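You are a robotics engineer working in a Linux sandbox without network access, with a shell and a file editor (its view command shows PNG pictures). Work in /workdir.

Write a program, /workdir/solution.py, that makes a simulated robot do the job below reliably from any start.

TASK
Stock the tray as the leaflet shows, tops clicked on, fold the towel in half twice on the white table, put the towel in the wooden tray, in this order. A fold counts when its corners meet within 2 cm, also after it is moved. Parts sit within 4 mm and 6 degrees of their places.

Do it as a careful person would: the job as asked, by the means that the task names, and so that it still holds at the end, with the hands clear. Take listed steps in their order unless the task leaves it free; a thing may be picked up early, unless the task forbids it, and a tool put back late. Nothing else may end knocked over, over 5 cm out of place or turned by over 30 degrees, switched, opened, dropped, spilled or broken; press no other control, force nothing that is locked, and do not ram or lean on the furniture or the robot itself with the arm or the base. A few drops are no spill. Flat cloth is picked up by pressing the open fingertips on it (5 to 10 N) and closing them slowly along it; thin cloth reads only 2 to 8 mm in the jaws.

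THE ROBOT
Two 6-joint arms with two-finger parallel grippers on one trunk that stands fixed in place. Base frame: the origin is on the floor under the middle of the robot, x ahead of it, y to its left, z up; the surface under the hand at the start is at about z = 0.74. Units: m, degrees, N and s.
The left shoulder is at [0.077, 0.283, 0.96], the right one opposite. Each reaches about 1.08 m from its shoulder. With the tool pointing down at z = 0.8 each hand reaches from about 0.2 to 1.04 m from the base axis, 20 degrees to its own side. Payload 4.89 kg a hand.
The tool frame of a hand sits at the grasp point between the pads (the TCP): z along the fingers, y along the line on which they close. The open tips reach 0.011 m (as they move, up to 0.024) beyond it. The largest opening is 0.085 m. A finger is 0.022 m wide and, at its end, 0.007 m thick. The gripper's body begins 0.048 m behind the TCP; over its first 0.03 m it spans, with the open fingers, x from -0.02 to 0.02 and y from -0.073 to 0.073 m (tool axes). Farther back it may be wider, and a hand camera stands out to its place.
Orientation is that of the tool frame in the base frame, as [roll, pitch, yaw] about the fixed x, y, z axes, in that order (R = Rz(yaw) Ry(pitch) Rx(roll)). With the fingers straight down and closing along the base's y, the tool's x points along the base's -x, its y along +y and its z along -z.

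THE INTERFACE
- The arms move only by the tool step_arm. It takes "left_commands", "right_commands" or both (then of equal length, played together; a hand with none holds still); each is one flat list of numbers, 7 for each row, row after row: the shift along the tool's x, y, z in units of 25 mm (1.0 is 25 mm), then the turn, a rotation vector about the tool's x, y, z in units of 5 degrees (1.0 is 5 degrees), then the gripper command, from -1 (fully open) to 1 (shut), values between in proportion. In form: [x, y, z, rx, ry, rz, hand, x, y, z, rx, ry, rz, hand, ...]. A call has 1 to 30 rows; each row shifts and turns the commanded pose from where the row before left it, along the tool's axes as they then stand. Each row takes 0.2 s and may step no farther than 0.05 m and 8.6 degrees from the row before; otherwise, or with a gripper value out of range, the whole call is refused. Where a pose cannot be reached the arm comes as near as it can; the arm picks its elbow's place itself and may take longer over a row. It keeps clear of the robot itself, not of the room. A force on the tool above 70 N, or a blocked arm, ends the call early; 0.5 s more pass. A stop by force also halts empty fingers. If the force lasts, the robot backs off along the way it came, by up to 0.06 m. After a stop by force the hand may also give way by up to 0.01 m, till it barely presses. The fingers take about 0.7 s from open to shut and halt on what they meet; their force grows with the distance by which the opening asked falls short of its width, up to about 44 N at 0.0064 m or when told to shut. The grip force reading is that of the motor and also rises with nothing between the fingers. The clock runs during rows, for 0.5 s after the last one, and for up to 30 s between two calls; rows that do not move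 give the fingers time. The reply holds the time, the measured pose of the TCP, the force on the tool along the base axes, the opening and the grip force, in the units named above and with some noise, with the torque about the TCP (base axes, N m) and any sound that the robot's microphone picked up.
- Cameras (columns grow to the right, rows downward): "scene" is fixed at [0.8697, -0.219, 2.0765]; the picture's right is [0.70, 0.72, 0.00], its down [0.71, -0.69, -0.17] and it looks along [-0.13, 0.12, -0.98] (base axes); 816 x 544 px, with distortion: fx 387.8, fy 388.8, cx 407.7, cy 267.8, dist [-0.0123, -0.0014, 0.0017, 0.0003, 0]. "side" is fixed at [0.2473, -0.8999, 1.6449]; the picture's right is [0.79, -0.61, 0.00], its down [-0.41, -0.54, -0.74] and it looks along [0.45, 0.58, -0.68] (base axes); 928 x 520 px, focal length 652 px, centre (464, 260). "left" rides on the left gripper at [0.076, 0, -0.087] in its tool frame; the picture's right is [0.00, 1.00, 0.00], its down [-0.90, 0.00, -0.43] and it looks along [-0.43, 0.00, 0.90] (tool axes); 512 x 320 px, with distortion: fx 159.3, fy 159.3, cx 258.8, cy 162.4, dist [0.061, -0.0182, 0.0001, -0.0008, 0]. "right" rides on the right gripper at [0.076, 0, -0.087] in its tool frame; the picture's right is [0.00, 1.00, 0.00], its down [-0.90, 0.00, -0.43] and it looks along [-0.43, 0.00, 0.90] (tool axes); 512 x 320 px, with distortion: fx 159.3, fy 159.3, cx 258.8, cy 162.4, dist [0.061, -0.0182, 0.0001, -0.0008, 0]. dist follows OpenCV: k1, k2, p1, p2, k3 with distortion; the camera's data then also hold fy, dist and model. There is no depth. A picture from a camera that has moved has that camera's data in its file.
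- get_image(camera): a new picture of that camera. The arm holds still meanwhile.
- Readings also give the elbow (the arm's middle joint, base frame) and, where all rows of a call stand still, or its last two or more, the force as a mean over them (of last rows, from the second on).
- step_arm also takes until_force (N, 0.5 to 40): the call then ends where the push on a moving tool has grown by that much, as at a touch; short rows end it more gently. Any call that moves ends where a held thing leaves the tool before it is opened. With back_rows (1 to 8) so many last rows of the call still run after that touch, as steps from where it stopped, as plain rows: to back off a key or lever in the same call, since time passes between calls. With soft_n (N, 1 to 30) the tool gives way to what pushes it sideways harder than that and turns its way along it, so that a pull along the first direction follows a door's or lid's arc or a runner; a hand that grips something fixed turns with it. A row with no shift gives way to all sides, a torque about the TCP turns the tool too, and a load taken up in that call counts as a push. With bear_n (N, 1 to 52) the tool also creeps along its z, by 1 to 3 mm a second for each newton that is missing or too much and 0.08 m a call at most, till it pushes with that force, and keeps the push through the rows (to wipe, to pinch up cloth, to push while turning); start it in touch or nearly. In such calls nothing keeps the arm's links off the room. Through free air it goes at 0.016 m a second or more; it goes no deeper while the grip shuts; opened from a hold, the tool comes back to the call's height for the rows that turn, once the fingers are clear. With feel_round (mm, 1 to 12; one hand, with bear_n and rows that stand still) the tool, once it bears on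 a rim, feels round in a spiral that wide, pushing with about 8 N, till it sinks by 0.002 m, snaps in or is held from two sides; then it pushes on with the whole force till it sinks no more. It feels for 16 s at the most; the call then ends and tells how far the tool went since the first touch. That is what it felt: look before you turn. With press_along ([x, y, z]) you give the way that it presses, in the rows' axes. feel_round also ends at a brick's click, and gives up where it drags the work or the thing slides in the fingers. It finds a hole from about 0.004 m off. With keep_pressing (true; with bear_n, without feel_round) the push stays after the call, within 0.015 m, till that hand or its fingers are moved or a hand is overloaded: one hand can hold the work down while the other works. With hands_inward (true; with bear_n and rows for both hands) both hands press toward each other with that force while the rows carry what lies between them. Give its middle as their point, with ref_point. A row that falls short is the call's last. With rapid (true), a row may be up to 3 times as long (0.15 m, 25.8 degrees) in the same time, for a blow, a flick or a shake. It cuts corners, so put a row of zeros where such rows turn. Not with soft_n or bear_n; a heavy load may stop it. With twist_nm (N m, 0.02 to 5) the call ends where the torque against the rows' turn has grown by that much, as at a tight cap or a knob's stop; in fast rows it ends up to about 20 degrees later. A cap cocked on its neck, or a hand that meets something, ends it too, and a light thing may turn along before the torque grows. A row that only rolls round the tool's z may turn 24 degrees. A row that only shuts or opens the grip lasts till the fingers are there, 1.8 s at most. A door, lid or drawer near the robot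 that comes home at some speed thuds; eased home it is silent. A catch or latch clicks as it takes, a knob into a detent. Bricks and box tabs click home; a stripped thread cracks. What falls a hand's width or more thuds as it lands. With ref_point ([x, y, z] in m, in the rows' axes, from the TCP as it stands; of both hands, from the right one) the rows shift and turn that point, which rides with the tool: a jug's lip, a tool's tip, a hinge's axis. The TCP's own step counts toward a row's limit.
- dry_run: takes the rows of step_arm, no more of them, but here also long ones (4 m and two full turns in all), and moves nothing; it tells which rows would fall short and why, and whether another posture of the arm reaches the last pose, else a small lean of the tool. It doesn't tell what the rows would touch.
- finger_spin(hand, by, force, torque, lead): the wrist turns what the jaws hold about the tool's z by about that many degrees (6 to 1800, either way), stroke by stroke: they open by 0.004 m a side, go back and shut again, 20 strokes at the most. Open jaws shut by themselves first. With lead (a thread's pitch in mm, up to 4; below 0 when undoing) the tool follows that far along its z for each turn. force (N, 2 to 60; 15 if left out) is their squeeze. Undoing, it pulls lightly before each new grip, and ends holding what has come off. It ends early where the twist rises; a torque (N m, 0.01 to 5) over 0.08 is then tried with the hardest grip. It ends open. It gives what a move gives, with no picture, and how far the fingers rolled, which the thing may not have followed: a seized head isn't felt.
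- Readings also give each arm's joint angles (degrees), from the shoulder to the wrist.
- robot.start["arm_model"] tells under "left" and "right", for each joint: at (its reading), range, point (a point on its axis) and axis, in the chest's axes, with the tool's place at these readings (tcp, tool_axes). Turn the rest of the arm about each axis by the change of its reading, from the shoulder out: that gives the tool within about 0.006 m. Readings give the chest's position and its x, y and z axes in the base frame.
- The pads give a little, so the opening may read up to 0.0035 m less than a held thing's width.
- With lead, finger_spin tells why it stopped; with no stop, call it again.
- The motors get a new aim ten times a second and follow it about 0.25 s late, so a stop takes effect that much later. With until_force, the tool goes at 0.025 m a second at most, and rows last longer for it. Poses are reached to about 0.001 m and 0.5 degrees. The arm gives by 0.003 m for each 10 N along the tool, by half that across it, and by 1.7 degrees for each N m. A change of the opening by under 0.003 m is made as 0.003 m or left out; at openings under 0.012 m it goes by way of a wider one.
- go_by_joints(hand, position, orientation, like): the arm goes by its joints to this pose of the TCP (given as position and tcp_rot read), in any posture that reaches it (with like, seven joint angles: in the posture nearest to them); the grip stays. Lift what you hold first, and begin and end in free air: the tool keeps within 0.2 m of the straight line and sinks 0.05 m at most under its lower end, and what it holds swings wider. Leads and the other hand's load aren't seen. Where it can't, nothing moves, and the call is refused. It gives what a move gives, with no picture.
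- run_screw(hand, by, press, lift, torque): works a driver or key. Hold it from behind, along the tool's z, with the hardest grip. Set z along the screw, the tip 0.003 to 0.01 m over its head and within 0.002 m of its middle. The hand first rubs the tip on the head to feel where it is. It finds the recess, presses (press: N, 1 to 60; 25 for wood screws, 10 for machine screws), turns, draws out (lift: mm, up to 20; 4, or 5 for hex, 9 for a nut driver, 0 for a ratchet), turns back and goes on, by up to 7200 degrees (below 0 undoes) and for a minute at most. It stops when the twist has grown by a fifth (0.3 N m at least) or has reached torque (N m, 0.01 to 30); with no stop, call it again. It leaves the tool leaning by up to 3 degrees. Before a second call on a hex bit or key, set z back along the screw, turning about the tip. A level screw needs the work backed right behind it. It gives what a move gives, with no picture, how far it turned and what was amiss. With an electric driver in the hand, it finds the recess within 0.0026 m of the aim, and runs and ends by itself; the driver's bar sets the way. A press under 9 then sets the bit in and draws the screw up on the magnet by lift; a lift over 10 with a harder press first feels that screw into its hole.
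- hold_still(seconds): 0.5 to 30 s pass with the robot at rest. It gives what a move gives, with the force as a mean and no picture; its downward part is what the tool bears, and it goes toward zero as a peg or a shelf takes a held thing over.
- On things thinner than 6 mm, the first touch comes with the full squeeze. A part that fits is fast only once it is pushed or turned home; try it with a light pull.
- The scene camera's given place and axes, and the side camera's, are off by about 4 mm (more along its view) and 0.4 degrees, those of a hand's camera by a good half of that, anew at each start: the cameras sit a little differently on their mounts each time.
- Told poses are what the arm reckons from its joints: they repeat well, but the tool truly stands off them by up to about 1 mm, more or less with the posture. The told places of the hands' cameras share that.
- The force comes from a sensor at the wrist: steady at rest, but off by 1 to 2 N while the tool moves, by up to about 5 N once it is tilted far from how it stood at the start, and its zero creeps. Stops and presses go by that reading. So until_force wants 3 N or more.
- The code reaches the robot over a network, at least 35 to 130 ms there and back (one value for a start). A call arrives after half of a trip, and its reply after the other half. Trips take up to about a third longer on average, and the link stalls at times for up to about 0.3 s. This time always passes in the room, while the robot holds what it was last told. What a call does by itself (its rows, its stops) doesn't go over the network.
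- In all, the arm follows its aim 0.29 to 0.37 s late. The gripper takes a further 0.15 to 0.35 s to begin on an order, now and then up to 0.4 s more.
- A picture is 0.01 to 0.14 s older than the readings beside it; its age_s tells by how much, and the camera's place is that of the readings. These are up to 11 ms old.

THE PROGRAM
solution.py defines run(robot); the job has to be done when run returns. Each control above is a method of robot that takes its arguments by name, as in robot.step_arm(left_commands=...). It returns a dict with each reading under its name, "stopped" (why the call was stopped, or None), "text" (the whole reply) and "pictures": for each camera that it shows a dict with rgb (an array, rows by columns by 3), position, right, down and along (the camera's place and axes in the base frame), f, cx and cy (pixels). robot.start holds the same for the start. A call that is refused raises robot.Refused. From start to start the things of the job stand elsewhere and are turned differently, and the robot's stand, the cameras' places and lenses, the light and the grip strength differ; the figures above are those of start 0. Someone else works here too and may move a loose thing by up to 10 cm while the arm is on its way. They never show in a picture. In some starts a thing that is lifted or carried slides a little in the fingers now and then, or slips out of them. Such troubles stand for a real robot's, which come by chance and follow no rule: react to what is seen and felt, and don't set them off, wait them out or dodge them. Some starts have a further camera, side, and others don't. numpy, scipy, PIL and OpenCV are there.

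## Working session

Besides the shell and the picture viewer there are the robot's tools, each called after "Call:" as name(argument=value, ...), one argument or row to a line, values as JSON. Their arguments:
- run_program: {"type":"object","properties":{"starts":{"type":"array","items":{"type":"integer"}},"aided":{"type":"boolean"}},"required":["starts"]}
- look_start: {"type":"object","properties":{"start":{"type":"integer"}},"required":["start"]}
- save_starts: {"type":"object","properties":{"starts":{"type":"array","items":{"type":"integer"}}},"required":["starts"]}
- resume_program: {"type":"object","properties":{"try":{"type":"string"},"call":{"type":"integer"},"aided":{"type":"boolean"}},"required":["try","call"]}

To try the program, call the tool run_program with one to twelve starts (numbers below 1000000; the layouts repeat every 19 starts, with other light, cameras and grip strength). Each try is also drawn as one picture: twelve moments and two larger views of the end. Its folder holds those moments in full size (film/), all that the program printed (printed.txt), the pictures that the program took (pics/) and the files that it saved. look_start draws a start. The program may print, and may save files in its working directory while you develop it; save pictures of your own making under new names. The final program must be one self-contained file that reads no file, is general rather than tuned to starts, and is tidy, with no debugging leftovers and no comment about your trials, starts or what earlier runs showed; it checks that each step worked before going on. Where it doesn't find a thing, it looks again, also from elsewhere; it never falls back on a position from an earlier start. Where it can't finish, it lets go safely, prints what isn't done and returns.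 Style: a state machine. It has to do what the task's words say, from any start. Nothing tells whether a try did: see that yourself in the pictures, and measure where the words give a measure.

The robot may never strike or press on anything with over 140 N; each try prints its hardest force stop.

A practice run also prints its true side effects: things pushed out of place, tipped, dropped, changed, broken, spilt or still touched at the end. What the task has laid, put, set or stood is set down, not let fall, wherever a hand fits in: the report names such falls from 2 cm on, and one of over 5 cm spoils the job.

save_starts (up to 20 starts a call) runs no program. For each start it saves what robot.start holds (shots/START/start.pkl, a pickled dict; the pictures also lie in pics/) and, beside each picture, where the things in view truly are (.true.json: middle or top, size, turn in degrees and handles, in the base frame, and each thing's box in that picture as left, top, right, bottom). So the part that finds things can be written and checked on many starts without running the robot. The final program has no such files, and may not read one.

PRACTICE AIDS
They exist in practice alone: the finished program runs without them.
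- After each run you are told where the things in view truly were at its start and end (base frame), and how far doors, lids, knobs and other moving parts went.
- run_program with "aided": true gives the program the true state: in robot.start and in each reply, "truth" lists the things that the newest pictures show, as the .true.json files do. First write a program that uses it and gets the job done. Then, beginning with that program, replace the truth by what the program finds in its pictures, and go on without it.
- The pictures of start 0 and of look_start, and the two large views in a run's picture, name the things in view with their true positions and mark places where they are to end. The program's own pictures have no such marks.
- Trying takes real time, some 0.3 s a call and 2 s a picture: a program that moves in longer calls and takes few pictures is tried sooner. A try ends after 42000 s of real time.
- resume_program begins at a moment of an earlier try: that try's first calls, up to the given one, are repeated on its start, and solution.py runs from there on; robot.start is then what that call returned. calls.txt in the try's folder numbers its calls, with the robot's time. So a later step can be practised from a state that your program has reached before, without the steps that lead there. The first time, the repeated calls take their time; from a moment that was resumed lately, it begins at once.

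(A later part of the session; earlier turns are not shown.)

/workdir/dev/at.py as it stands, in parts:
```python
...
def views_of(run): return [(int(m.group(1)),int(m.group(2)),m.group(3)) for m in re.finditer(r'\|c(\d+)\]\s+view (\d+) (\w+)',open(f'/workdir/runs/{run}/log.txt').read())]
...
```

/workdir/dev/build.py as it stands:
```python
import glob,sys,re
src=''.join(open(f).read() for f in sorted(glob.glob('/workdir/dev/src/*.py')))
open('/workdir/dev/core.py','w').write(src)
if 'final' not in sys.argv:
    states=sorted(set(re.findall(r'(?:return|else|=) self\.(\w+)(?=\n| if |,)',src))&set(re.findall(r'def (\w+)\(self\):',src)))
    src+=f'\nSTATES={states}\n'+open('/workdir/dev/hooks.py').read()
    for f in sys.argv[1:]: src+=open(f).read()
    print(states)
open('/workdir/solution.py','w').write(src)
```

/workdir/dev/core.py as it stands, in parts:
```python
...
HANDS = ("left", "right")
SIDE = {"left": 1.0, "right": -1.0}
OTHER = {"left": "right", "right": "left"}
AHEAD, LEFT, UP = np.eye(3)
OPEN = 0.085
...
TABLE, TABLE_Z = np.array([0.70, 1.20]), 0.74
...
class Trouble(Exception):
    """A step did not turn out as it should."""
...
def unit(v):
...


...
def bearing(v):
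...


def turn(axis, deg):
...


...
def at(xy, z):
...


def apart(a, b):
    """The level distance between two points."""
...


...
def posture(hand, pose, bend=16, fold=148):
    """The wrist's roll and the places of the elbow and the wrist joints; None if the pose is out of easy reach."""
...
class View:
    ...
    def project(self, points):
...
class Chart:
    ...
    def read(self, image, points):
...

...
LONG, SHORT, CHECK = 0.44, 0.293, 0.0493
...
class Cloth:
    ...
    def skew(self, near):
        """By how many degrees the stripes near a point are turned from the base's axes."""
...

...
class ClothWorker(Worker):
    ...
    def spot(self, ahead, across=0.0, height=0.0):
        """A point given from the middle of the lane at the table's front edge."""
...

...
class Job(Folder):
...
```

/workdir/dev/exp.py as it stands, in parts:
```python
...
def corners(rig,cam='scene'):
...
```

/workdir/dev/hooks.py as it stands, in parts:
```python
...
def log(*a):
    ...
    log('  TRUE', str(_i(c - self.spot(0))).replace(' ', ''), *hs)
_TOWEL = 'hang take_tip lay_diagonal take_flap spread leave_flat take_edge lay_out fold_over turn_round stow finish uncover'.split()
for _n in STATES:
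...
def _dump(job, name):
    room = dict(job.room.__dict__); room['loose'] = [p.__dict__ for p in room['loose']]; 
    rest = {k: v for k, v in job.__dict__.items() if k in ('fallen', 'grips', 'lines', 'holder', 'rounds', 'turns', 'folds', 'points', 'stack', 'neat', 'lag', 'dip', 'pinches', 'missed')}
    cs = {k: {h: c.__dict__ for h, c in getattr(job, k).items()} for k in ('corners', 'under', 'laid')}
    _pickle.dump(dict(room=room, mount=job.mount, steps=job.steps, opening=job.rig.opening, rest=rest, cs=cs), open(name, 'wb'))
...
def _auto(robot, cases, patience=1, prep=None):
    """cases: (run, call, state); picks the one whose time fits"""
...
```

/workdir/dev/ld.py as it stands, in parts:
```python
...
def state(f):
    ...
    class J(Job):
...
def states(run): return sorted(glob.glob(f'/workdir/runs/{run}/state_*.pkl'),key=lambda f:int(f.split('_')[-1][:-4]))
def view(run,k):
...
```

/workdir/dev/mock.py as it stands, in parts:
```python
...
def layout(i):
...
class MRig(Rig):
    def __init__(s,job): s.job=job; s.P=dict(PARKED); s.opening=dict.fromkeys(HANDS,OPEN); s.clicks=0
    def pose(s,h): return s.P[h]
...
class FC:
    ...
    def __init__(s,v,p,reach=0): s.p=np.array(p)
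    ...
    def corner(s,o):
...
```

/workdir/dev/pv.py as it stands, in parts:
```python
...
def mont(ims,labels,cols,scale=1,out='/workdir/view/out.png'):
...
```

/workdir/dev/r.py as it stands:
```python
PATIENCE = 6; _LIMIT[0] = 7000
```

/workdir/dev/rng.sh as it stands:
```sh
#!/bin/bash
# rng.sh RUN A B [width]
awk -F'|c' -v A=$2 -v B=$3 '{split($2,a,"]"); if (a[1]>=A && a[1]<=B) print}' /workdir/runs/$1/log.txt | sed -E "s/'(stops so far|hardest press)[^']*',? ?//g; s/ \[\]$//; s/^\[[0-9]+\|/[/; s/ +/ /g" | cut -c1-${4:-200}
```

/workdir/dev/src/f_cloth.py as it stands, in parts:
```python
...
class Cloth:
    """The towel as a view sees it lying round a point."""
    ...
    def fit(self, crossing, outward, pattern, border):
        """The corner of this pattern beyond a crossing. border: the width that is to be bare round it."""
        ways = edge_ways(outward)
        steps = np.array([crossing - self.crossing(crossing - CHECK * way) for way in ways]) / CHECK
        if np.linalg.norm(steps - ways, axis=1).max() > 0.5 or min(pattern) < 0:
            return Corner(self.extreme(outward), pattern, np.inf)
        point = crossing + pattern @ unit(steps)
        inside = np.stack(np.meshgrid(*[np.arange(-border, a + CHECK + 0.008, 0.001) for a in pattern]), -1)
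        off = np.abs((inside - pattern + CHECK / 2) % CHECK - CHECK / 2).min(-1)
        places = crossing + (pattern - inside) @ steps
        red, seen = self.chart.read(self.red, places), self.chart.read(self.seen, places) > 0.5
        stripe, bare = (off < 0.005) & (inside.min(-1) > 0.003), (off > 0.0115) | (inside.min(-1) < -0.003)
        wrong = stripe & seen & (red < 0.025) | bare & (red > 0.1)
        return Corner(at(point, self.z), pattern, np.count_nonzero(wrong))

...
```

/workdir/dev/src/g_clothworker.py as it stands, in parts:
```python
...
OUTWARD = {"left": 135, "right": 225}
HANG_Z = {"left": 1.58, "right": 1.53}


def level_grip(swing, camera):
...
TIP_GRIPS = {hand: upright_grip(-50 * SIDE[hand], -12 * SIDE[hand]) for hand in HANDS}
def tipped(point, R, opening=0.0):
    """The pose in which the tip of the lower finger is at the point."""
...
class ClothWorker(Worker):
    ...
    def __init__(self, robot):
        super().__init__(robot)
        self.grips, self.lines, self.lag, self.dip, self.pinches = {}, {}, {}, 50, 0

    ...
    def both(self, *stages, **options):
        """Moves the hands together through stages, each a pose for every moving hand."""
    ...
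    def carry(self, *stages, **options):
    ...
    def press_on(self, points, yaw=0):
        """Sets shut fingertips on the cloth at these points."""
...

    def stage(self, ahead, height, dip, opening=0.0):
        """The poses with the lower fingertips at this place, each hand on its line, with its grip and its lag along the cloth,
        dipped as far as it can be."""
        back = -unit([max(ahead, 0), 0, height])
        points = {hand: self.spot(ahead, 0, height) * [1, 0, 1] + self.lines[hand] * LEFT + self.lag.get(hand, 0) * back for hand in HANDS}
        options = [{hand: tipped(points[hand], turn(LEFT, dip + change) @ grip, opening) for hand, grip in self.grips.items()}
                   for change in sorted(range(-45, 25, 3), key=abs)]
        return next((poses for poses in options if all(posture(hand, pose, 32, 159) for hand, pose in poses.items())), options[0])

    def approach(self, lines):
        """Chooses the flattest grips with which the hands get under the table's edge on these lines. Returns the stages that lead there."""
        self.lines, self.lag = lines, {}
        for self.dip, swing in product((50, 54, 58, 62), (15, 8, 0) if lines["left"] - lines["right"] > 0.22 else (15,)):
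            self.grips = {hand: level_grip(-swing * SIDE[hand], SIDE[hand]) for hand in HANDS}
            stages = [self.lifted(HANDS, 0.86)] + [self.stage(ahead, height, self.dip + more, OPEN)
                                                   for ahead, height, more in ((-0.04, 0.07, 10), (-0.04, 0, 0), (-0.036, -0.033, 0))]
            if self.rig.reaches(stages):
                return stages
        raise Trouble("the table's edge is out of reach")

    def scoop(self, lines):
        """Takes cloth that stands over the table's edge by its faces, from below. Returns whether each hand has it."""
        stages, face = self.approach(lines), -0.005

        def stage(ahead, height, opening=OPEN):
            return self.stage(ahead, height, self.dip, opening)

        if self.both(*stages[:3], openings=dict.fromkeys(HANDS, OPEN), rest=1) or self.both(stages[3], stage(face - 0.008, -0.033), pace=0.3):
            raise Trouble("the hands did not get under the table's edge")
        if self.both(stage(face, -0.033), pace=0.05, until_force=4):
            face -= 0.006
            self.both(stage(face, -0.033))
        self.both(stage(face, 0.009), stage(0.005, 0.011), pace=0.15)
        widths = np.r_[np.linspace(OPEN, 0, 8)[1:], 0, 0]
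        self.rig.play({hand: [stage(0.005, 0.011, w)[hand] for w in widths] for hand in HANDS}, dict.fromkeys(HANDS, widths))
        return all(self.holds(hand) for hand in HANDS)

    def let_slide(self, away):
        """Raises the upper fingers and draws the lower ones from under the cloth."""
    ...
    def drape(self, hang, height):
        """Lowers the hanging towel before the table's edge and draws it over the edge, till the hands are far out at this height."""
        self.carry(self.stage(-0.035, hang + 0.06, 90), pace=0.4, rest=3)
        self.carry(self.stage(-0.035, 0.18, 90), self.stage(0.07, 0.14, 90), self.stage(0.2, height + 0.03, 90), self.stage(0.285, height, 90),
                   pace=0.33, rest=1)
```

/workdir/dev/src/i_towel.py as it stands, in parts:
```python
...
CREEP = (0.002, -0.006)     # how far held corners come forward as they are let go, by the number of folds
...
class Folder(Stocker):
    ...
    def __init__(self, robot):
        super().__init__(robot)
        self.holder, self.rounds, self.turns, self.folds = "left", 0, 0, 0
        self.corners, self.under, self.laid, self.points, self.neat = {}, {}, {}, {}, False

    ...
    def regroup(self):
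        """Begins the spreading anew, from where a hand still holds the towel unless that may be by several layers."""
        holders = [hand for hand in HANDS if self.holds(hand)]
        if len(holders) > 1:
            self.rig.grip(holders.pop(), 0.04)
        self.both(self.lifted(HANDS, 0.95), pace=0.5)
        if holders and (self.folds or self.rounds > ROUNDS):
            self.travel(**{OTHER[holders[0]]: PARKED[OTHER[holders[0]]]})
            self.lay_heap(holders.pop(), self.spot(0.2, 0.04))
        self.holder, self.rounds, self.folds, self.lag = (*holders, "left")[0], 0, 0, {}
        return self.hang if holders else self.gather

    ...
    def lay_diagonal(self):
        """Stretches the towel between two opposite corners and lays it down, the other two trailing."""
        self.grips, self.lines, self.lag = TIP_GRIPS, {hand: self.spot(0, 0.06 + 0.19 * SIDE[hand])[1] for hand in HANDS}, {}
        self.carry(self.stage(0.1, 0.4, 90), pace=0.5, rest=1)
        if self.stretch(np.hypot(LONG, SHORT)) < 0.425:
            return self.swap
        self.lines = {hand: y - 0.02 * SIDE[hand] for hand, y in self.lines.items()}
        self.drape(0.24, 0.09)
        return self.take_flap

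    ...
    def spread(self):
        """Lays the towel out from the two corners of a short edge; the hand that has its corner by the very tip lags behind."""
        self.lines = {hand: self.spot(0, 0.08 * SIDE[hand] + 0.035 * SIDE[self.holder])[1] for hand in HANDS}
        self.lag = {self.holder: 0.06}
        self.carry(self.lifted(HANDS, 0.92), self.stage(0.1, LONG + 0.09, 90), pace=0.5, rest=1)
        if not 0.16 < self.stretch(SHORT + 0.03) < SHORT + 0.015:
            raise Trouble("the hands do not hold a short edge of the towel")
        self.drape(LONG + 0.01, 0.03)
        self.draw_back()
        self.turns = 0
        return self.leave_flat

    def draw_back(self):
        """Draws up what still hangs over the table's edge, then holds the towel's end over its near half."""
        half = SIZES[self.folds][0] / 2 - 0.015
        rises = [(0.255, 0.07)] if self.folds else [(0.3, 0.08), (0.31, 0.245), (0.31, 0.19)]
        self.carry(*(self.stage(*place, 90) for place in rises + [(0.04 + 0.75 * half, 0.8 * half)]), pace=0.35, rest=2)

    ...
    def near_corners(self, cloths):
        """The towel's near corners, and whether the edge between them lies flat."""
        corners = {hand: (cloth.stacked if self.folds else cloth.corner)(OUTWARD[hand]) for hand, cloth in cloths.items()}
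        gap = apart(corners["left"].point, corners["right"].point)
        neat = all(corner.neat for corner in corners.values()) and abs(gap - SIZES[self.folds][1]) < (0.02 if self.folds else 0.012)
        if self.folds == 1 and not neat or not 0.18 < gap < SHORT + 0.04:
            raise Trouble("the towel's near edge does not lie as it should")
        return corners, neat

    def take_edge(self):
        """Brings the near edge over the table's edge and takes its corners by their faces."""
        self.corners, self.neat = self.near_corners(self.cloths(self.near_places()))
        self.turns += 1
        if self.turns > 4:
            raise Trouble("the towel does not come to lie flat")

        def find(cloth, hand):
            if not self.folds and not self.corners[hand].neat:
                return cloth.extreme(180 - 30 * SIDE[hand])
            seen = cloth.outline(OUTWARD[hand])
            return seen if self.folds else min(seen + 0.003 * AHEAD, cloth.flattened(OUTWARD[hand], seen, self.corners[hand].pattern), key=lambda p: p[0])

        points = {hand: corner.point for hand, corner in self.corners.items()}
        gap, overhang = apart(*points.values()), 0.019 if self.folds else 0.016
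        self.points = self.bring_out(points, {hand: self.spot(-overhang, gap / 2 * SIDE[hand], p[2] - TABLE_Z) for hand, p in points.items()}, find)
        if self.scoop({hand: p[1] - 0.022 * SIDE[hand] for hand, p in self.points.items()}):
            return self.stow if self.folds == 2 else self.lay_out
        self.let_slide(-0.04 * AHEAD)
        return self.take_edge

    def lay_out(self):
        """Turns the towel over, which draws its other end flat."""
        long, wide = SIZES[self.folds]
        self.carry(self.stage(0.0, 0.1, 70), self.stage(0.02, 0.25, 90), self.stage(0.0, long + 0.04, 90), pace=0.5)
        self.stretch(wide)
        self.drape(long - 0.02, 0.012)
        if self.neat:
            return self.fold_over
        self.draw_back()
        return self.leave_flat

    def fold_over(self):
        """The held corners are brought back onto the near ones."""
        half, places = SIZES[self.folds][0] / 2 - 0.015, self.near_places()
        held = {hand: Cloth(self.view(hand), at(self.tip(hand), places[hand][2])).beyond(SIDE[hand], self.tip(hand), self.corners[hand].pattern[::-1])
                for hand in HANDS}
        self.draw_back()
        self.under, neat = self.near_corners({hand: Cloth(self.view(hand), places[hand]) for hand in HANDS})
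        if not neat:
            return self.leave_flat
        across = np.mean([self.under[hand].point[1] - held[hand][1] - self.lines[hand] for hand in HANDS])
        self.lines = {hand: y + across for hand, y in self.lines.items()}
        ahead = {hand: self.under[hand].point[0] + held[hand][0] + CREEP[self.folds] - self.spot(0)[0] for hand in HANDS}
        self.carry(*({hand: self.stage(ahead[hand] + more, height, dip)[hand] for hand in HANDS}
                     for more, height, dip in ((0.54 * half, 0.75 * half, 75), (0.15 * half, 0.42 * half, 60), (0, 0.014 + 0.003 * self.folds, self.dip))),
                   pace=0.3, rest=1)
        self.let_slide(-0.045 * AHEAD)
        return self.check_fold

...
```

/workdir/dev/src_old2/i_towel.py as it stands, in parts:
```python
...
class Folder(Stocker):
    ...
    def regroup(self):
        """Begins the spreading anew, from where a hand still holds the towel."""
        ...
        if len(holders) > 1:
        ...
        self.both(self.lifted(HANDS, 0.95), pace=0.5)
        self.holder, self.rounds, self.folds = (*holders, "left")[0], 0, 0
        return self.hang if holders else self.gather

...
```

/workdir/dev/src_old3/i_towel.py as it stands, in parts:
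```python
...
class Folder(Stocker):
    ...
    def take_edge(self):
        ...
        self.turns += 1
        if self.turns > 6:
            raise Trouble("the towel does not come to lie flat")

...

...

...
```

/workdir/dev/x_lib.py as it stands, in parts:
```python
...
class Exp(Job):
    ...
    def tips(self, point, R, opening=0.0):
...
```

View /workdir/view/out.png

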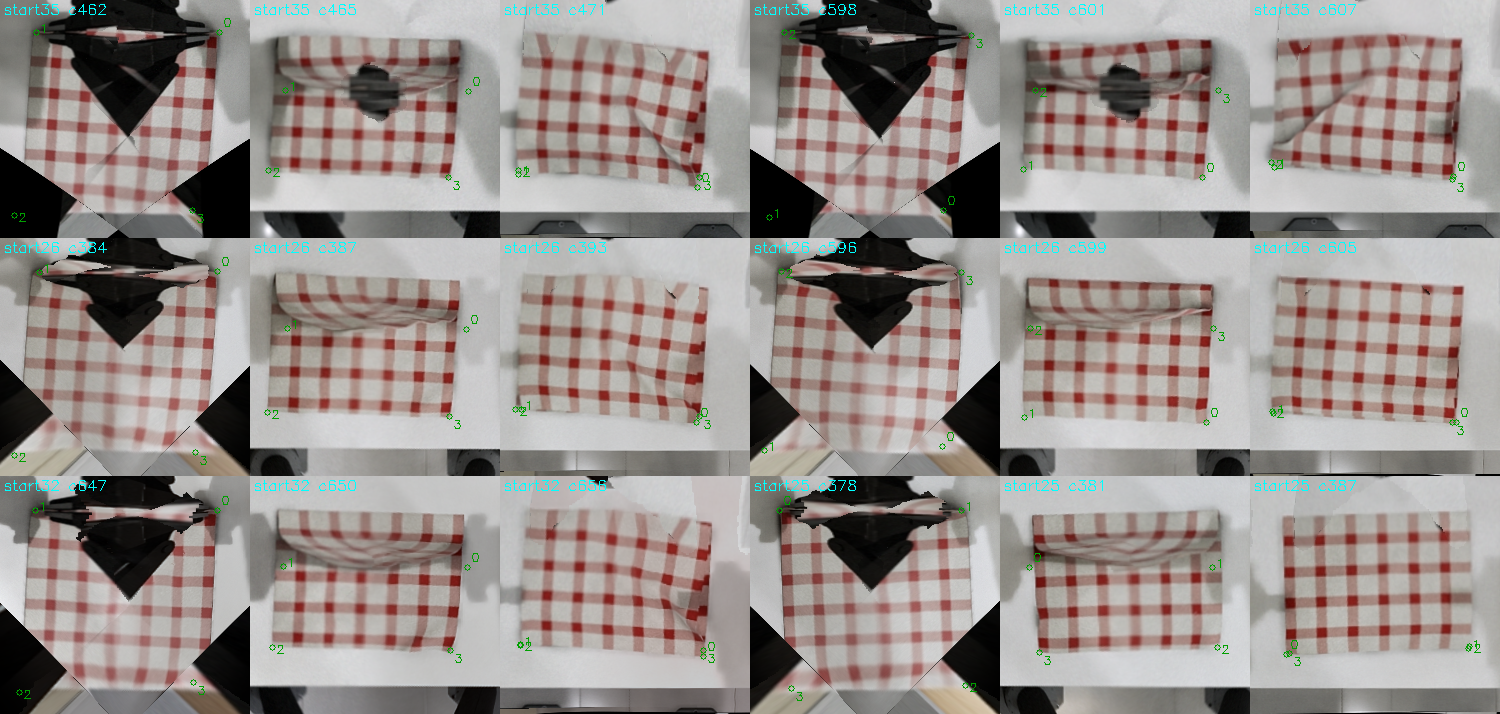

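```bash
cd /workdir && cat > dev/t_grip.py <<'E'
import sys,re; sys.path.insert(0,'/workdir/dev')
from ld import *
from at import views_of
import pv
ims=[];ls=[]
for a in sys.argv[1:]:
    run,c=a.split(':'); c=int(c); V=views_of(run); J=state(states(run)[-1])
    ks=[v for v in V if v[0]<c and v[2] in HANDS][-2:]
    v=view(run,ks[0][1]); T=np.array([t for t in v.truth if t['name']=='towel'][0]['own_corners'])-J.spot(0)
    near=sorted(sorted(T.tolist())[:2],key=lambda p:-p[1]); print(a,np.round(np.array(near)*1000).astype(int).tolist())
    for cc,k,cam in ks+[v for v in V if v[0]>c+3 and v[2] in HANDS][:2]:
        w=view(run,k); im=w.rgb.astype(np.uint8)
        if cc<c:
            q=w.project(np.array(near[cam=='right'])+J.spot(0)).astype(int); im=cv2.resize(im[max(q[1]-25,0):max(q[1]-25,0)+75,q[0]-60:q[0]+60],None,fx=3.2,fy=3.2,interpolation=cv2.INTER_CUBIC)
        else: im=cv2.resize(im[80:240,128:384],None,fx=1.5,fy=1.5)
        ims.append(im); ls.append(f'{a[9:]} {cam}')
pv.mont(ims[:16],ls[:16],4)
E
python dev/t_grip.py 023_start35:455 023_start26:377 023_start26:589 023_start20:477 023_start35:591 023_start32:640 023_start25:371 023_start29:435 023_start37:382; dev/rng.sh 023_start26 368 393 170 | grep step_arm
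```

```text
023_start35:455 [[-13, 145, -7], [-15, -146, -5]]
023_start26:377 [[-15, 142, -9], [-15, -144, 0]]
023_start26:589 [[-15, 146, -1], [-16, -145, -5]]
023_start20:477 [[-13, 151, 0], [-13, -144, -11]]
023_start35:591 [[-13, 143, -12], [-11, -151, 2]]
023_start32:640 [[-13, 147, -7], [-15, -147, 1]]
023_start25:371 [[-12, 148, -2], [-17, -142, -2]]
023_start29:435 [[-13, 145, -9], [-15, -146, -5]]
023_start37:382 [[-16, 146, -8], [-14, -146, 2]]
[804|c368] step_arm 6 L [644.4, 188.3, 937.8] F[0.9, -0.3, 0.8] w0.0 R [643.8, -152.8, 938.2] F[0.2, 0.0, -1.3] w0.0 
[806|c372] step_arm 15 L [571.4, 143.4, 775.1] F[2.2, 0.0, 2.1] w84.8 R [571.1, -108.1, 775.4] F[1.5, -1.5, -0.4] w85.1 
[810|c373] step_arm 4 L [596.9, 144.7, 742.4] F[2.3, 0.6, 1.9] w84.8 R [597.4, -109.5, 741.9] F[1.0, -1.4, -1.2] w85.1 
[812|c374] step_arm 4 {'until_force': 4} L [605.8, 143.8, 742.5] F[1.9, 0.0, 1.9] w84.8 R [605.7, -108.8, 742.6] F[1.4, -1.7, -0.6] w85.1 
[813|c375] step_arm 8 L [615.0, 144.0, 786.5] F[2.0, 0.0, 1.7] w84.8 R [614.8, -108.8, 785.9] F[0.9, -1.4, -0.9] w85.1 
[816|c376] step_arm 9 L [573.9, 147.9, 769.1] F[2.8, 0.4, 1.6] w1.6 R [574.0, -113.0, 769.5] F[1.8, -1.5, -0.9] w1.6 
[818|c378] step_arm 21 L [583.9, 146.7, 1243.2] F[1.0, -0.8, 0.5] w1.6 R [583.4, -114.6, 1244.0] F[0.5, 0.1, -2.3] w1.6 
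[823|c379] step_arm 6 {'until_force': 3} L [584.6, 153.9, 1243.2] F[1.3, -0.6, 1.0] w1.6 R [583.3, -121.7, 1243.7] F[0.1, 0.8, -2.2] w1.6 
[825|c380] step_arm 1 L [584.8, 151.8, 1243.2] F[0.8, -0.3, 1.0] w1.6 R [584.0, -119.5, 1243.8] F[0.2, 0.3, -2.4] w1.6 
[826|c381] step_arm 5 L [549.5, 152.2, 1244.9] F[1.5, -1.2, 0.7] w1.6 R [549.5, -119.2, 1244.4] F[0.8, 0.6, -2.5] w1.6 
[828|c382] step_arm 30 L [695.1, 150.0, 871.6] F[1.5, -1.1, 0.5] w1.6 R [696.3, -120.0, 874.6] F[-0.1, 0.4, -2.3] w1.6 
[834|c383] step_arm 14 L [868.4, 148.8, 775.5] F[0.3, -0.5, 2.8] w1.6 R [870.3, -120.1, 777.6] F[0.5, 0.6, -2.0] w1.6 
[838|c387] step_arm 27 L [778.4, 152.2, 927.4] F[1.6, -1.3, 1.3] w1.6 R [777.7, -117.8, 928.2] F[0.0, 0.6, -2.2] w1.6 
[844|c390] step_arm 21 L [667.3, 174.6, 773.2] F[2.4, 0.1, 1.6] w1.6 R [635.3, -97.3, 773.3] F[1.9, -1.1, -0.9] w1.6 
[850|c391] step_arm 4 L [680.4, 174.0, 781.5] F[1.6, 0.0, 1.2] w30.4 R [647.6, -96.6, 782.0] F[1.5, -1.5, -1.3] w30.4 
[856|c392] step_arm 4 L [635.0, 173.6, 781.7] F[2.5, 0.3, 2.3] w30.4 R [602.9, -96.9, 782.4] F[1.3, -1.3, -1.1] w30.4 
```

View /workdir/view/out.png

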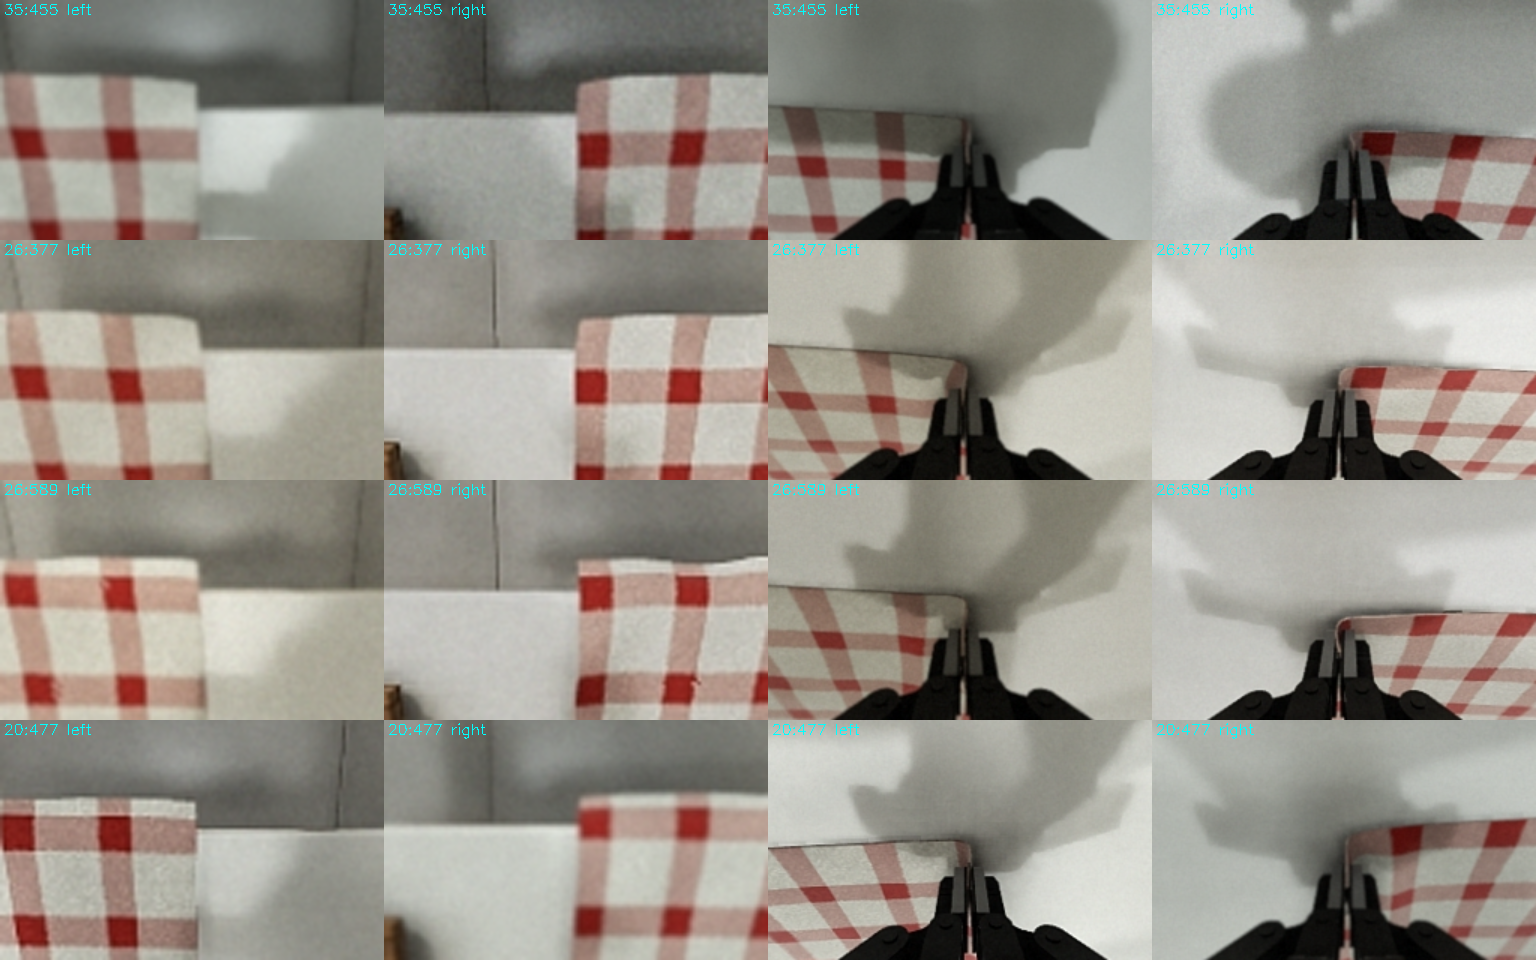

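```bash
cd /workdir && python - <<'E'
import sys; sys.path.insert(0,'dev'); from ed import *
sub('f_cloth.py','bare & (red > 0.1)','bare & (red > 0.06)')
E
python dev/build.py dev/r.py >/dev/null; cat > dev/t_neat.py <<'E'
import sys,re,os; sys.path.insert(0,'/workdir/dev')
from ld import *
out={}
for d in sorted(glob.glob('/workdir/runs/*_start*')):
    run=os.path.basename(d)
    if run[:3] not in sys.argv[1:] or not os.path.exists(d+'/log.txt'): continue
    last={}; J=state(states(run)[-1])
    for l in open(d+'/log.txt'):
        m=re.search(r'view (\d+) (left|right)',l)
        if m: last[m.group(2)]=int(m.group(1))
        m=re.search(r'\|c(\d+)\]\s+(corner|stacked) (135|225) .*flaw (\S+)',l)
        if m:
            h='left' if m.group(3)=='135' else 'right'; v=view(run,last[h]); st=m.group(2)=='stacked'
            C=Cloth(v,J.spot(0.03,(0.11 if st else 0.146)*SIDE[h],0.004 if st else 0.001)); c=(C.stacked if st else C.corner)(int(m.group(3)))
            T=[t for t in v.truth or [] if t['name']=='towel' and 'own_corners' in t]
            if not T: continue
            e=min((c.point-p for p in np.array(T[0]['own_corners'])),key=np.linalg.norm)
            old=float(m.group(4)); out.setdefault((m.group(2),old<50,c.neat),[]).append((run[:3]+'_'+run[9:]+':'+m.group(1)+h[0],int(min(old,9999)),int(min(c.flaw,9999)),int(1000*np.hypot(*e[:2]))))
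for k,v in out.items():
    print(k,len(v),'err pct',np.percentile([x[3] for x in v],[10,50,90,100]),'flaw',np.percentile([x[2] for x in v],[10,50,90,100]))
    print('   ',[x for x in v if k[1]!=k[2] or (k[2] and x[3]>7) or (not k[2] and x[2]<200)])
E
python dev/t_neat.py 017 023
```

```text
('corner', True, np.True_) 139 err pct [ 0.  2.  5. 78.] flaw [ 0.   0.  13.2 47. ]
    [('017_0:320r', 7, 5, 32), ('017_0:345r', 12, 43, 32), ('017_18:388l', 40, 40, 41), ('023_19:454r', 40, 47, 30), ('023_19:590r', 33, 32, 78), ('023_22:492r', 28, 0, 48), ('023_26:474r', 42, 26, 35), ('023_26:546r', 0, 0, 22), ('023_31:617l', 46, 44, 35), ('023_32:497l', 42, 25, 56), ('023_35:544r', 0, 0, 19)]
('corner', True, np.False_) 11 err pct [13. 43. 65. 66.] flaw [  58.   74.  214. 1269.]
    [('017_0:370l', 19, 67, 13), ('017_0:370r', 41, 67, 21), ('017_18:423l', 48, 74, 32), ('017_18:890l', 46, 81, 65), ('017_2:417r', 0, 214, 9), ('017_4:409l', 28, 1269, 66), ('023_19:523r', 28, 58, 63), ('023_19:560r', 8, 85, 57), ('023_19:620r', 10, 92, 54), ('023_19:650r', 44, 50, 43), ('023_31:384l', 10, 62, 33)]
('corner', False, np.False_) 51 err pct [ 10.  38.  81. 103.] flaw [  75.  313. 9999. 9999.]
    [('017_0:388r', 60, 75, 21), ('017_0:406r', 76, 100, 22), ('017_0:424r', 96, 106, 20), ('017_0:442r', 88, 105, 20), ('017_17:690r', 66, 147, 70), ('017_18:448l', 139, 152, 30), ('017_18:693l', 56, 122, 76), ('017_18:946l', 51, 64, 65), ('017_2:425l', 105, 129, 5), ('017_2:425r', 78, 69, 7), ('023_19:350r', 59, 81, 14), ('023_19:387r', 60, 64, 18), ('023_19:424r', 104, 114, 19), ('023_20:608l', 81, 78, 13), ('023_20:644l', 62, 62, 21), ('023_20:680l', 73, 70, 34), ('023_20:709l', 65, 87, 23), ('023_20:738l', 64, 75, 32), ('023_22:449r', 58, 165, 45), ('023_22:518r', 448, 76, 53), ('023_27:362l',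 91, 111, 91), ('023_32:468l', 127, 190, 51)]
('stacked', True, np.True_) 54 err pct [  1.3  10.  222.7 234. ] flaw [ 0.   0.  31.7 46. ]
    [('017_11:567r', 0, 0, 218), ('017_11:592r', 0, 0, 225), ('017_11:718r', 0, 0, 218), ('017_11:961r', 0, 0, 222), ('017_11:986r', 0, 0, 219), ('017_15:563r', 0, 0, 220), ('017_15:588l', 43, 42, 9), ('017_2:596r', 0, 0, 204), ('017_2:621r', 0, 0, 223), ('017_2:631r', 14, 13, 218), ('017_9:606r', 0, 0, 218), ('017_9:631r', 0, 0, 219), ('017_9:641r', 36, 46, 218), ('023_20:504r', 2, 2, 217), ('023_25:398r', 0, 0, 217), ('023_25:424r', 6, 9, 220), ('023_25:434r', 0, 0, 220), ('023_26:404r', 17, 40, 199), ('023_26:616r', 0, 0, 219), ('023_26:642l', 4, 4, 11), ('023_26:642r', 8, 8, 234), ('023_26:652r', 12, 18, 223), ('023_29:462r', 3, 2, 205), ('023_29:488r', 0, 0, 223), ('023_29:498r', 6, 5, 216), ('023_37:409l', 12, 24, 8), ('023_37:409r', 20, 20, 218), ('023_37:435r', 0, 0, 223), ('023_37:445r', 26, 38, 220)]
('stacked', False, np.False_) 7 err pct [  7.6  16.  221.6 224. ] flaw [ 62.8  77.  126.4 154. ]
    [('017_11:602r', 55, 69, 220), ('017_11:743l', 66, 77, 14), ('017_11:743r', 121, 154, 218), ('017_15:588r', 60, 64, 224), ('023_20:530l', 58, 61, 16), ('023_26:404l', 72, 108, 12), ('023_32:667l', 67, 89, 1)]
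('stacked', True, np.False_) 3 err pct [200.4 202.  214.  217. ] flaw [60. 88. 88. 88.]
    [('017_11:996r', 48, 88, 217), ('023_20:530r', 31, 53, 202), ('023_32:667r', 36, 88, 200)]
('corner', False, np.True_) 7 err pct [ 1.  3. 57. 57.] flaw [ 0.  0. 49. 49.]
    [('023_19:320r', 53, 49, 31), ('023_22:347r', 352, 0, 1), ('023_31:384r', 9999, 0, 3), ('023_31:511r', 9999, 0, 1), ('023_31:617r', 9999, 0, 1), ('023_32:374l', 78, 49, 57), ('023_32:439l', 51, 29, 57)]
```

```bash
cd /workdir && cat > dev/t_skew.py <<'E'
import sys,re,os; sys.path.insert(0,'/workdir/dev')
from ld import *
from at import views_of
for d in sorted(glob.glob('/workdir/runs/*_start*')):
    run=os.path.basename(d)
    if run[:3] not in sys.argv[1:] or not os.path.exists(d+'/log.txt'): continue
    L=open(d+'/log.txt').read(); V=views_of(run)
    for m in re.finditer(r'\|c(\d+)\] STATE fold_over',L):
        c=int(m.group(1)); b=[eval(x) for x in re.findall(r'beyond (\[.*?\])',L[m.end():])[:2]]; s=[];tips=[]
        for cc,k,cam in [v for v in V if v[0]>c and v[2] in HANDS][:2]:
            v=view(run,k); p,R=v.poses[cam]; tip=p+R[:,2]*.025; tips.append(tip); s.append(Cloth(v,at(tip,.742)).skew(tip))
        if len(b)<2: continue
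        gap=apart(*tips); T=np.array([t for t in v.truth if t['name']=='towel'][0]['own_corners']); T=T[np.argsort(T[:,0])]
        print(run,c,int(gap*1000),b,'held',round(-np.degrees((b[0][0]-b[1][0])/1000/gap),1),'stripes',np.round(s,1),'true',round(np.degrees((T[2:,1].mean()-T[:2,1].mean())/(.42 if gap>.22 else .28)),1))
E
python dev/t_skew.py 017 023
```

```text
017_start11 547 279 [[22, -8], [33, -21]] held 2.3 stripes [3.3 0.9] true 1.5
017_start11 587 190 [[36, 19], [29, -18]] held -2.1 stripes [-2.  -2.9] true -3.5
017_start11 698 252 [[14, 17], [11, -14]] held -0.7 stripes [-0.9  2.3] true 0.8
017_start11 738 180 [[22, 28], [18, -22]] held -1.3 stripes [-2.5 -4.8] true -4.8
017_start11 941 259 [[16, 22], [15, -10]] held -0.2 stripes [-1.6  1. ] true 0.1
017_start11 981 186 [[20, 20], [37, -15]] held 5.2 stripes [4.6 6. ] true 3.3
017_start15 543 258 [[17, 15], [26, -20]] held 2.0 stripes [1.7 3.6] true 2.9
017_start15 583 180 [[30, 23], [21, -24]] held -2.8 stripes [-4.1 -4.3] true -4.9
017_start15 911 257 [[20, 17], [31, -17]] held 2.5 stripes [2.2 5.5] true 4.3
017_start2 412 259 [[17, 19], [15, -16]] held -0.4 stripes [-0.7 -0. ] true 0.1
017_start2 576 248 [[29, 18], [16, -21]] held -3.0 stripes [-4.4 -1.7] true -3.5
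017_start2 616 175 [[41, 17], [38, -30]] held -1.0 stripes [-2.8 -1.2] true -2.0
017_start9 586 264 [[32, 18], [32, -14]] held -0.0 stripes [0.5 0. ] true 1.0
017_start9 626 187 [[29, 18], [34, -19]] held 1.5 stripes [0.6 1.9] true -0.3
023_start20 484 251 [[18, 18], [30, -24]] held 2.7 stripes [2.6 5.7] true 4.9
023_start20 525 183 [[27, 30], [16, -17]] held -3.4 stripes [ 5.2 -1.4] true -3.6
023_start25 378 256 [[15, 17], [28, -25]] held 2.9 stripes [2.4 2.5] true 1.7
023_start25 419 179 [[34, 26], [33, -21]] held -0.3 stripes [-0.2 -1.3] true -2.8
023_start26 384 255 [[35, 22], [13, -17]] held -4.9 stripes [-4.7 -3. ] true -5.3
023_start26 596 254 [[35, 19], [17, -17]] held -4.0 stripes [-6.1 -2.4] true -3.8
023_start26 637 183 [[38, 21], [24, -18]] held -4.4 stripes [-4.6 -3.2] true -5.1
023_start29 442 257 [[31, 19], [18, -17]] held -2.9 stripes [-3.7 -1.8] true -4.2
023_start29 483 178 [[37, 20], [35, -23]] held -0.6 stripes [-5.5 -2.2] true -3.0
023_start32 647 258 [[30, 22], [13, -13]] held -3.8 stripes [-3.3 -1.5] true -4.0
023_start35 462 261 [[26, 18], [14, -15]] held -2.6 stripes [-4.7 -4.2] true -5.3
023_start35 598 264 [[34, 18], [18, -15]] held -3.5 stripes [-3.8 -5.9] true -4.7
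023_start37 389 261 [[30, 15], [16, -16]] held -3.1 stripes [-2.7 -1.9] true -0.8
023_start37 430 186 [[27, 18], [27, -18]] held -0.0 stripes [-1.   0.6] true -1.2
```

```bash
cd /workdir && python - <<'E'
import sys; sys.path.insert(0,'dev'); from ed import *
G,I='g_clothworker.py','i_towel.py'
sub(G,'''        self.grips, self.lines, self.lag, self.dip, self.pinches = {}, {}, {}, 50, 0''','''        self.grips, self.lines, self.lag, self.skew, self.dip, self.pinches = {}, {}, {}, 0.0, 50, 0''')
cut(G,'    def stage(self','    def approach','''    def stage(self, ahead, height, dip, opening=0.0, foot=0.0):
        """The poses with the lower fingertips at this place, each hand on its line with its grip, dipped as far as it can be.

        The lines are skewed like the towel, and a hand may lag along the cloth, which runs down to foot."""
        T, pivot = turn(UP, self.skew), at([self.spot(DRAPED)[0], np.mean(list(self.lines.values()))], TABLE_Z)
        back = -unit([max(ahead, 0) - foot, 0, height])
        points = {hand: pivot + T @ ([ahead - DRAPED, y - pivot[1], height] + self.lag.get(hand, 0) * back) for hand, y in self.lines.items()}
        options = [{hand: tipped(points[hand], T @ turn(LEFT, dip + change) @ grip, opening) for hand, grip in self.grips.items()}
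                   for change in sorted(range(-45, 25, 3), key=abs)]
        return next((poses for poses in options if all(posture(hand, pose, 32, 159) for hand, pose in poses.items())), options[0])

''')
sub(G,'''HANG_Z = {"left": 1.58, "right": 1.53}\n''','''HANG_Z = {"left": 1.58, "right": 1.53}\nDRAPED = 0.285      # how far from the table's edge the hands are when they have drawn the towel over it\n''')
sub(G,'self.stage(0.285, height, 90)','self.stage(DRAPED, height, 90)')
sub(G,'self.lines, self.lag = lines, {}','self.lines, self.lag, self.skew = lines, {}, 0.0')
sub(G,'[stage(0.005, 0.011, w)[hand] for w in widths]','[stage(0.005, 0.011, w)[hand] for w in (OPEN, *widths[:-1])]')
sub(I,'''self.holder, self.rounds, self.folds, self.lag = (*holders, "left")[0], 0, 0, {}''','''self.holder, self.rounds, self.folds = (*holders, "left")[0], 0, 0''')
sub(I,'''        self.grips, self.lines, self.lag = TIP_GRIPS, {hand: self.spot(0, 0.06 + 0.19 * SIDE[hand])[1] for hand in HANDS}, {}''','''        self.grips, self.lag, self.skew = TIP_GRIPS, {}, 0.0
        self.lines = {hand: self.spot(0, 0.06 + 0.19 * SIDE[hand])[1] for hand in HANDS}''')
sub(I,'''        self.carry(*(self.stage(*place, 90) for place in rises + [(0.04 + 0.75 * half, 0.8 * half)]), pace=0.35, rest=2)''','''        self.carry(*(self.stage(*place, 90, foot=0.04 + half) for place in rises + [(0.04 + 0.75 * half, 0.8 * half)]), pace=0.35, rest=2)''')
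cut(I,'''        self.draw_back()
        self.under, neat''','''        self.let_slide(-0.045''','''        depth, across = np.mean(list(held.values()), axis=0)
        self.lag = {hand: held[hand][0] - depth for hand in HANDS}
        self.skew = np.degrees(2 * self.lag["right"] / (self.lines["left"] - self.lines["right"]))
        self.draw_back()
        self.under, neat = self.near_corners({hand: Cloth(self.view(hand), places[hand]) for hand in HANDS})
        if not neat:
            return self.leave_flat
        left, right = (self.under[hand].point for hand in HANDS)
        ahead, self.skew = (left[0] + right[0]) / 2 - self.spot(0)[0], bearing(left - right) - 90
        aside = (left[1] + right[1]) / 2 + (DRAPED - ahead) * np.radians(self.skew) - across - np.mean(list(self.lines.values()))
        self.lines = {hand: y + aside for hand, y in self.lines.items()}
        self.carry(*(self.stage(ahead + depth + CREEP[self.folds] + more, height, dip, foot=ahead + half)
                     for more, height, dip in ((0.54 * half, 0.75 * half, 75), (0.15 * half, 0.42 * half, 60), (0, 0.014 + 0.003 * self.folds, self.dip))),
                   pace=0.3, rest=1)
''')
sub(I,'''            raise Trouble("the towel does not come to lie flat")

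''','''            raise Trouble("the towel does not come to lie flat")
        points = {hand: corner.point for hand, corner in self.corners.items()}
        gap, overhang = apart(*points.values()), 0.019 if self.folds else 0.016
        self.unrolled = not self.unrolled and not self.folds and gap < SHORT - 0.012
        if self.unrolled:
            return self.unroll

''')
sub(I,'''        points = {hand: corner.point for hand, corner in self.corners.items()}
        gap, overhang = apart(*points.values()), 0.019 if self.folds else 0.016
        self.points = self.bring''','''        self.points = self.bring''')
sub(I,'if self.turns > 4:','if self.turns > 6:')
sub(I,'''    def lay_out(self):''','''    def unroll(self):
        """A long edge that is tucked under comes out as the towel is drawn away from it."""
        side = max(HANDS, key=lambda hand: self.corners[hand].flaw + 10 * (hand == self.holder))
        tucked, plain = self.corners[side].point, self.corners[OTHER[side]].point
        width, away = SHORT - apart(tucked, plain), unit(plain - tucked)
        inward = 0.045 * SIDE[side] * np.cross(UP, away)
        self.press_on({side: tucked + inward + (width + 0.03) * away, OTHER[side]: plain + inward - 0.025 * away})
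        way = min(2 * width + 0.03, 0.215 + SIDE[side] * (plain[1] - self.spot(0)[1])) * away
        self.both({hand: (self.rig.pose(hand)[0] + way, self.rig.pose(hand)[1]) for hand in HANDS}, pace=0.25, bear_n=4, rest=1)
        return self.take_edge

    def lay_out(self):''')
sub(I,'not 0.18 < gap < SHORT + 0.04:','not (0.18 if self.folds else 0.228) < gap < SHORT + 0.04:')
sub(I,'''self.points, self.neat = {}, {}, {}, {}, False''','''self.points, self.neat, self.unrolled = {}, {}, {}, {}, False, False''')
E
sed -i "s/'lag', 'dip'/'lag', 'skew', 'unrolled', 'dip'/; s/turn_round stow finish uncover'.split/turn_round stow finish uncover unroll'.split/" dev/hooks.py
cat > dev/r.py <<'E'
_LIMIT[0] = 3000
def run(robot):
    _auto(robot, [('023_start19', 317, 'take_edge'), ('023_start32', 371, 'take_edge'), ('023_start26', 353, 'take_edge')], 0)
E
python dev/build.py dev/r.py >/dev/null; cat dev/mock.py | head -60; python dev/mock.py 0 7 | tail
```

```text
"""kinematic check of the towel states in all layouts"""
import sys,glob,json,collections; sys.path.insert(0,'/workdir/dev')
from ld import *
from t_face import joints
def layout(i):
    T={t['name']+str('top' in t):t for f in glob.glob(f'/workdir/shots/{i}/pics/*.true.json') for t in json.load(open(f))['things']}
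    x0,y0=T['white tableTrue']['top'][:2]; l=T.get('leafletFalse',{'centre':[x0+.123,y0-.105],'yaw':-90})
    room=Room(np.array([x0,y0]),np.array([x0-.165,y0-.295,0]),np.array([x0-.25,y0+.415,0]),np.array([*l['centre'][:2],l['yaw']+90]))
    room.done=list(STEPS)
    return room
REC=collections.defaultdict(list)
class MRig(Rig):
    def __init__(s,job): s.job=job; s.P=dict(PARKED); s.opening=dict.fromkeys(HANDS,OPEN); s.clicks=0
    def pose(s,h): return s.P[h]
    def reaches(s,stages): return all(posture(h,p,16,157) for st in stages for h,p in st.items()) and (s.job.dip>50 or s.job.room.table[0]>.8)
    def width(s,h): return max(s.opening[h],.002)
    def play(s,paths,openings=None,**o):
        n=len(next(iter(paths.values()))); job=s.job
        for k in range(n):
            prev=dict(s.P)
            for h in paths: s.P[h]=paths[h][k]; s.opening[h]=float(np.broadcast_to((openings or {}).get(h,s.opening[h]),n)[k])
            S={h:np.vstack([arms(h,s.P[h]),carried(hand_spheres(s.opening[h]),s.P[h])]) for h in HANDS}
            d=between(S['left'],S['right'])
            for h in paths:
                j=joints(h,s.P[h]); j0=joints(h,prev[h]); sp=S[h]; e=job.room.table[0]-.35
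                posts=job.room.posts()
                tr=job.room.tray; pts=sp[:,:3]
                g=job.room.fixed_gap(pts)
                things=(np.minimum(g,post_gap(pts,posts))-sp[:,3]).min()
                body=np.r_[0:len(sp)-len(hand_spheres(0)),len(sp)-len(hand_spheres(0))+18:len(sp)]
                table=(np.hypot(np.maximum(e-pts[:,0],0),np.maximum(pts[:,2]-.74,0))-sp[:,3])[body].min()
                step=max(abs(a-b) for a,b in zip(j[:6],j0[:6]))
                REC[job.state,h].append((job.no,j[1],j[2],j[3],j[4],j[5],j[6],things*1000,table*1000,d*1000,step))
                if np.linalg.norm(s.P[h][0]-prev[h][0])>.05 or angle_between(s.P[h][1],prev[h][1])>8.6: print('ROW TOO LONG',job.state)
        job.time+=n*.2+.5
def arms(hand,pose):
    (p,R),side=pose,SIDE[hand]; base,flange=np.array([.06,.42*side,.96]),p-.242*R[:,2]; out=heading(azimuth(hand,flange)); across=np.array([-out[1],out[0],0.])
    link=unit(np.cross(R[:,2],across)); wrist=flange-.1*link; sh=np.radians(joints(hand,pose)[1])
    J=np.array([base+.425*(np.sin(sh)*out+np.cos(sh)*UP),wrist+.127*side*across,wrist,flange]); J=np.vstack([np.linspace(*J[:2],6),J[2:]])
    return np.c_[J,np.full(len(J),.062)]
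CNT=[0]
class FC:
    there=True
    def beyond(s,*a): return .02,.022
    def __init__(s,v,p,reach=0): s.p=np.array(p)
    points=property(lambda s: s.p[:2]+[.04,0]+np.random.uniform(-1,1,(900,2))*[.073,.11])
    def extreme(s,o): return s.p+[0,0,0]+np.random.rand()*1e-4
    def outline(s,o): return s.p.copy()
    def corner(s,o):
        CNT[0]+=1; return Corner(s.p.copy(),(.015,.039),100*(CNT[0] in (2,3)))
    def stacked(s,o): return Corner(s.p.copy(),(.015,.039),0)
    def uppermost(s,o,n,p): return Corner(np.array(n),p,0)
    def flattened(s,o,n,p): return n
core.Cloth=FC
class M(Job):
    def __init__(s,i,first):
        s.rig=MRig(s); s.room=layout(i); s.no=i; s.steps=[]; s.held=dict.fromkeys(HANDS); s.grips={}; s.lines={}; s.holder='left'; s.rounds=s.turns=s.folds=0; s.time=0; s.first=first; s.taken={}; s.tips=0; s.lag={}; s.dip=50; s.pinches=0; s.laid={}
    def view(s,c): return None
    def stretch(s,most):
        gap=most-(.045 if s.state!='spread' else .1)Traceback (most recent call last):
  File "/workdir/dev/mock.py", line 77, in <module>
    try: t=go(i,first)
           ~~^^^^^^^^^
  File "/workdir/dev/mock.py", line 72, in go
    job.state=state.__name__; state=state()
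                                    ~~~~~^^
  File "/workdir/dev/core.py", line 1934, in take_edge
    self.unrolled = not self.unrolled and not self.folds and gap < SHORT - 0.012
                        ^^^^^^^^^^^^^
AttributeError: 'M' object has no attribute 'unrolled'. Did you mean: 'unroll'?
```

```bash
cd /workdir && python - <<'E'
s=open('dev/mock.py').read()
i=s.index("        s.rig=MRig(s); s.room"); j=s.index("\n",i)
s=s[:i]+"        core.Rig=lambda r:None; Job.__init__(s,None); s.rig=MRig(s); s.room=layout(i); s.no=i; s.steps=[]; s.time=0; s.first=first; s.tips=0"+s[j:]
open('dev/mock.py','w').write(s)
E
python dev/mock.py 0 7 | tail -12 | cut -c1-200; grep "STATE take_edge" runs/023_start{19,32,26}/log.txt | awk -F: '!s[$1]++'
```

```text
fold_over    l sh 10@0    el 39@7   152@0   nod 97@7   229@0   j5 86@0   105@0   roll 65@0     85@7    d 301@0   things 102@0   table 24@7    arms 118@0   step 7@0
fold_over    r sh 10@0    el 35@7   153@0   nod 96@7   231@0   j5 75@0   93@0    roll -82@7    -66@0   d 294@0   things 10@7    table 24@7    arms 118@0   step 7@0
check_fold   l sh 2@0     el 85@7   153@0   nod 113@7  216@0   j5 81@0   96@7    roll -13@0    79@7    d 301@0   things 133@0   table 81@7    arms 114@7   step 14@0
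check_fold   r sh 3@0     el 83@7   154@0   nod 112@7  217@0   j5 83@7   99@0    roll -80@7    16@0    d 294@0   things 97@0    table 81@7    arms 114@7   step 15@0
turn_round   l sh 5@0     el 29@7   134@0   nod 95@7   170@0   j5 92@0   102@0   roll -64@0    35@7    d 438@0   things 76@7    table 25@0    arms 165@7   step 9@0
turn_round   r sh 11@0    el 56@7   127@0   nod 104@7  167@0   j5 78@0   88@0    roll -34@7    72@0    d 485@0   things 52@0    table 25@0    arms 165@7   step 8@0
stow         l sh 7@0     el 33@7   152@0   nod 127@7  224@0   j5 79@0   102@7   roll 42@0     80@7    d 308@0   things 6@7     table 40@0    arms 119@0   step 9@0
stow         r sh 0@0     el 80@7   154@0   nod 129@0  218@0   j5 61@0   95@0    roll -136@0   -63@0   d 312@0   things 6@7     table 40@0    arms 119@0   step 7@0
check_tray   l sh -31@0   el 60@7   120@0   nod 80@0   162@0   j5 79@0   90@0    roll 6@0      53@7    d 300@0   things 23@7    table 73@0    arms 119@0   step 10@7
check_tray   r sh -13@0   el 77@7   153@0   nod 110@7  168@0   j5 61@0   90@0    roll -136@0   -6@7    d 312@0   things 23@7    table 73@0    arms 119@0   step 13@0
finish       l sh -31@0   el 111@0  111@0   nod 80@0   80@0    j5 90@0   90@0    roll 17@0     17@0    d 300@0   things 59@0    table 434@0   arms 486@0   step 0@0
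finish       r sh -29@0   el 83@7   116@0   nod 81@0   116@0   j5 90@0   90@0    roll -20@0    -6@7    d 310@0   things 136@0   table 243@7   arms 486@0   step 7@0
runs/023_start19/log.txt:[2241|686|c317] STATE take_edge []
runs/023_start32/log.txt:[2516|752|c371] STATE take_edge []
runs/023_start26/log.txt:[2896|784|c353] STATE take_edge []
```

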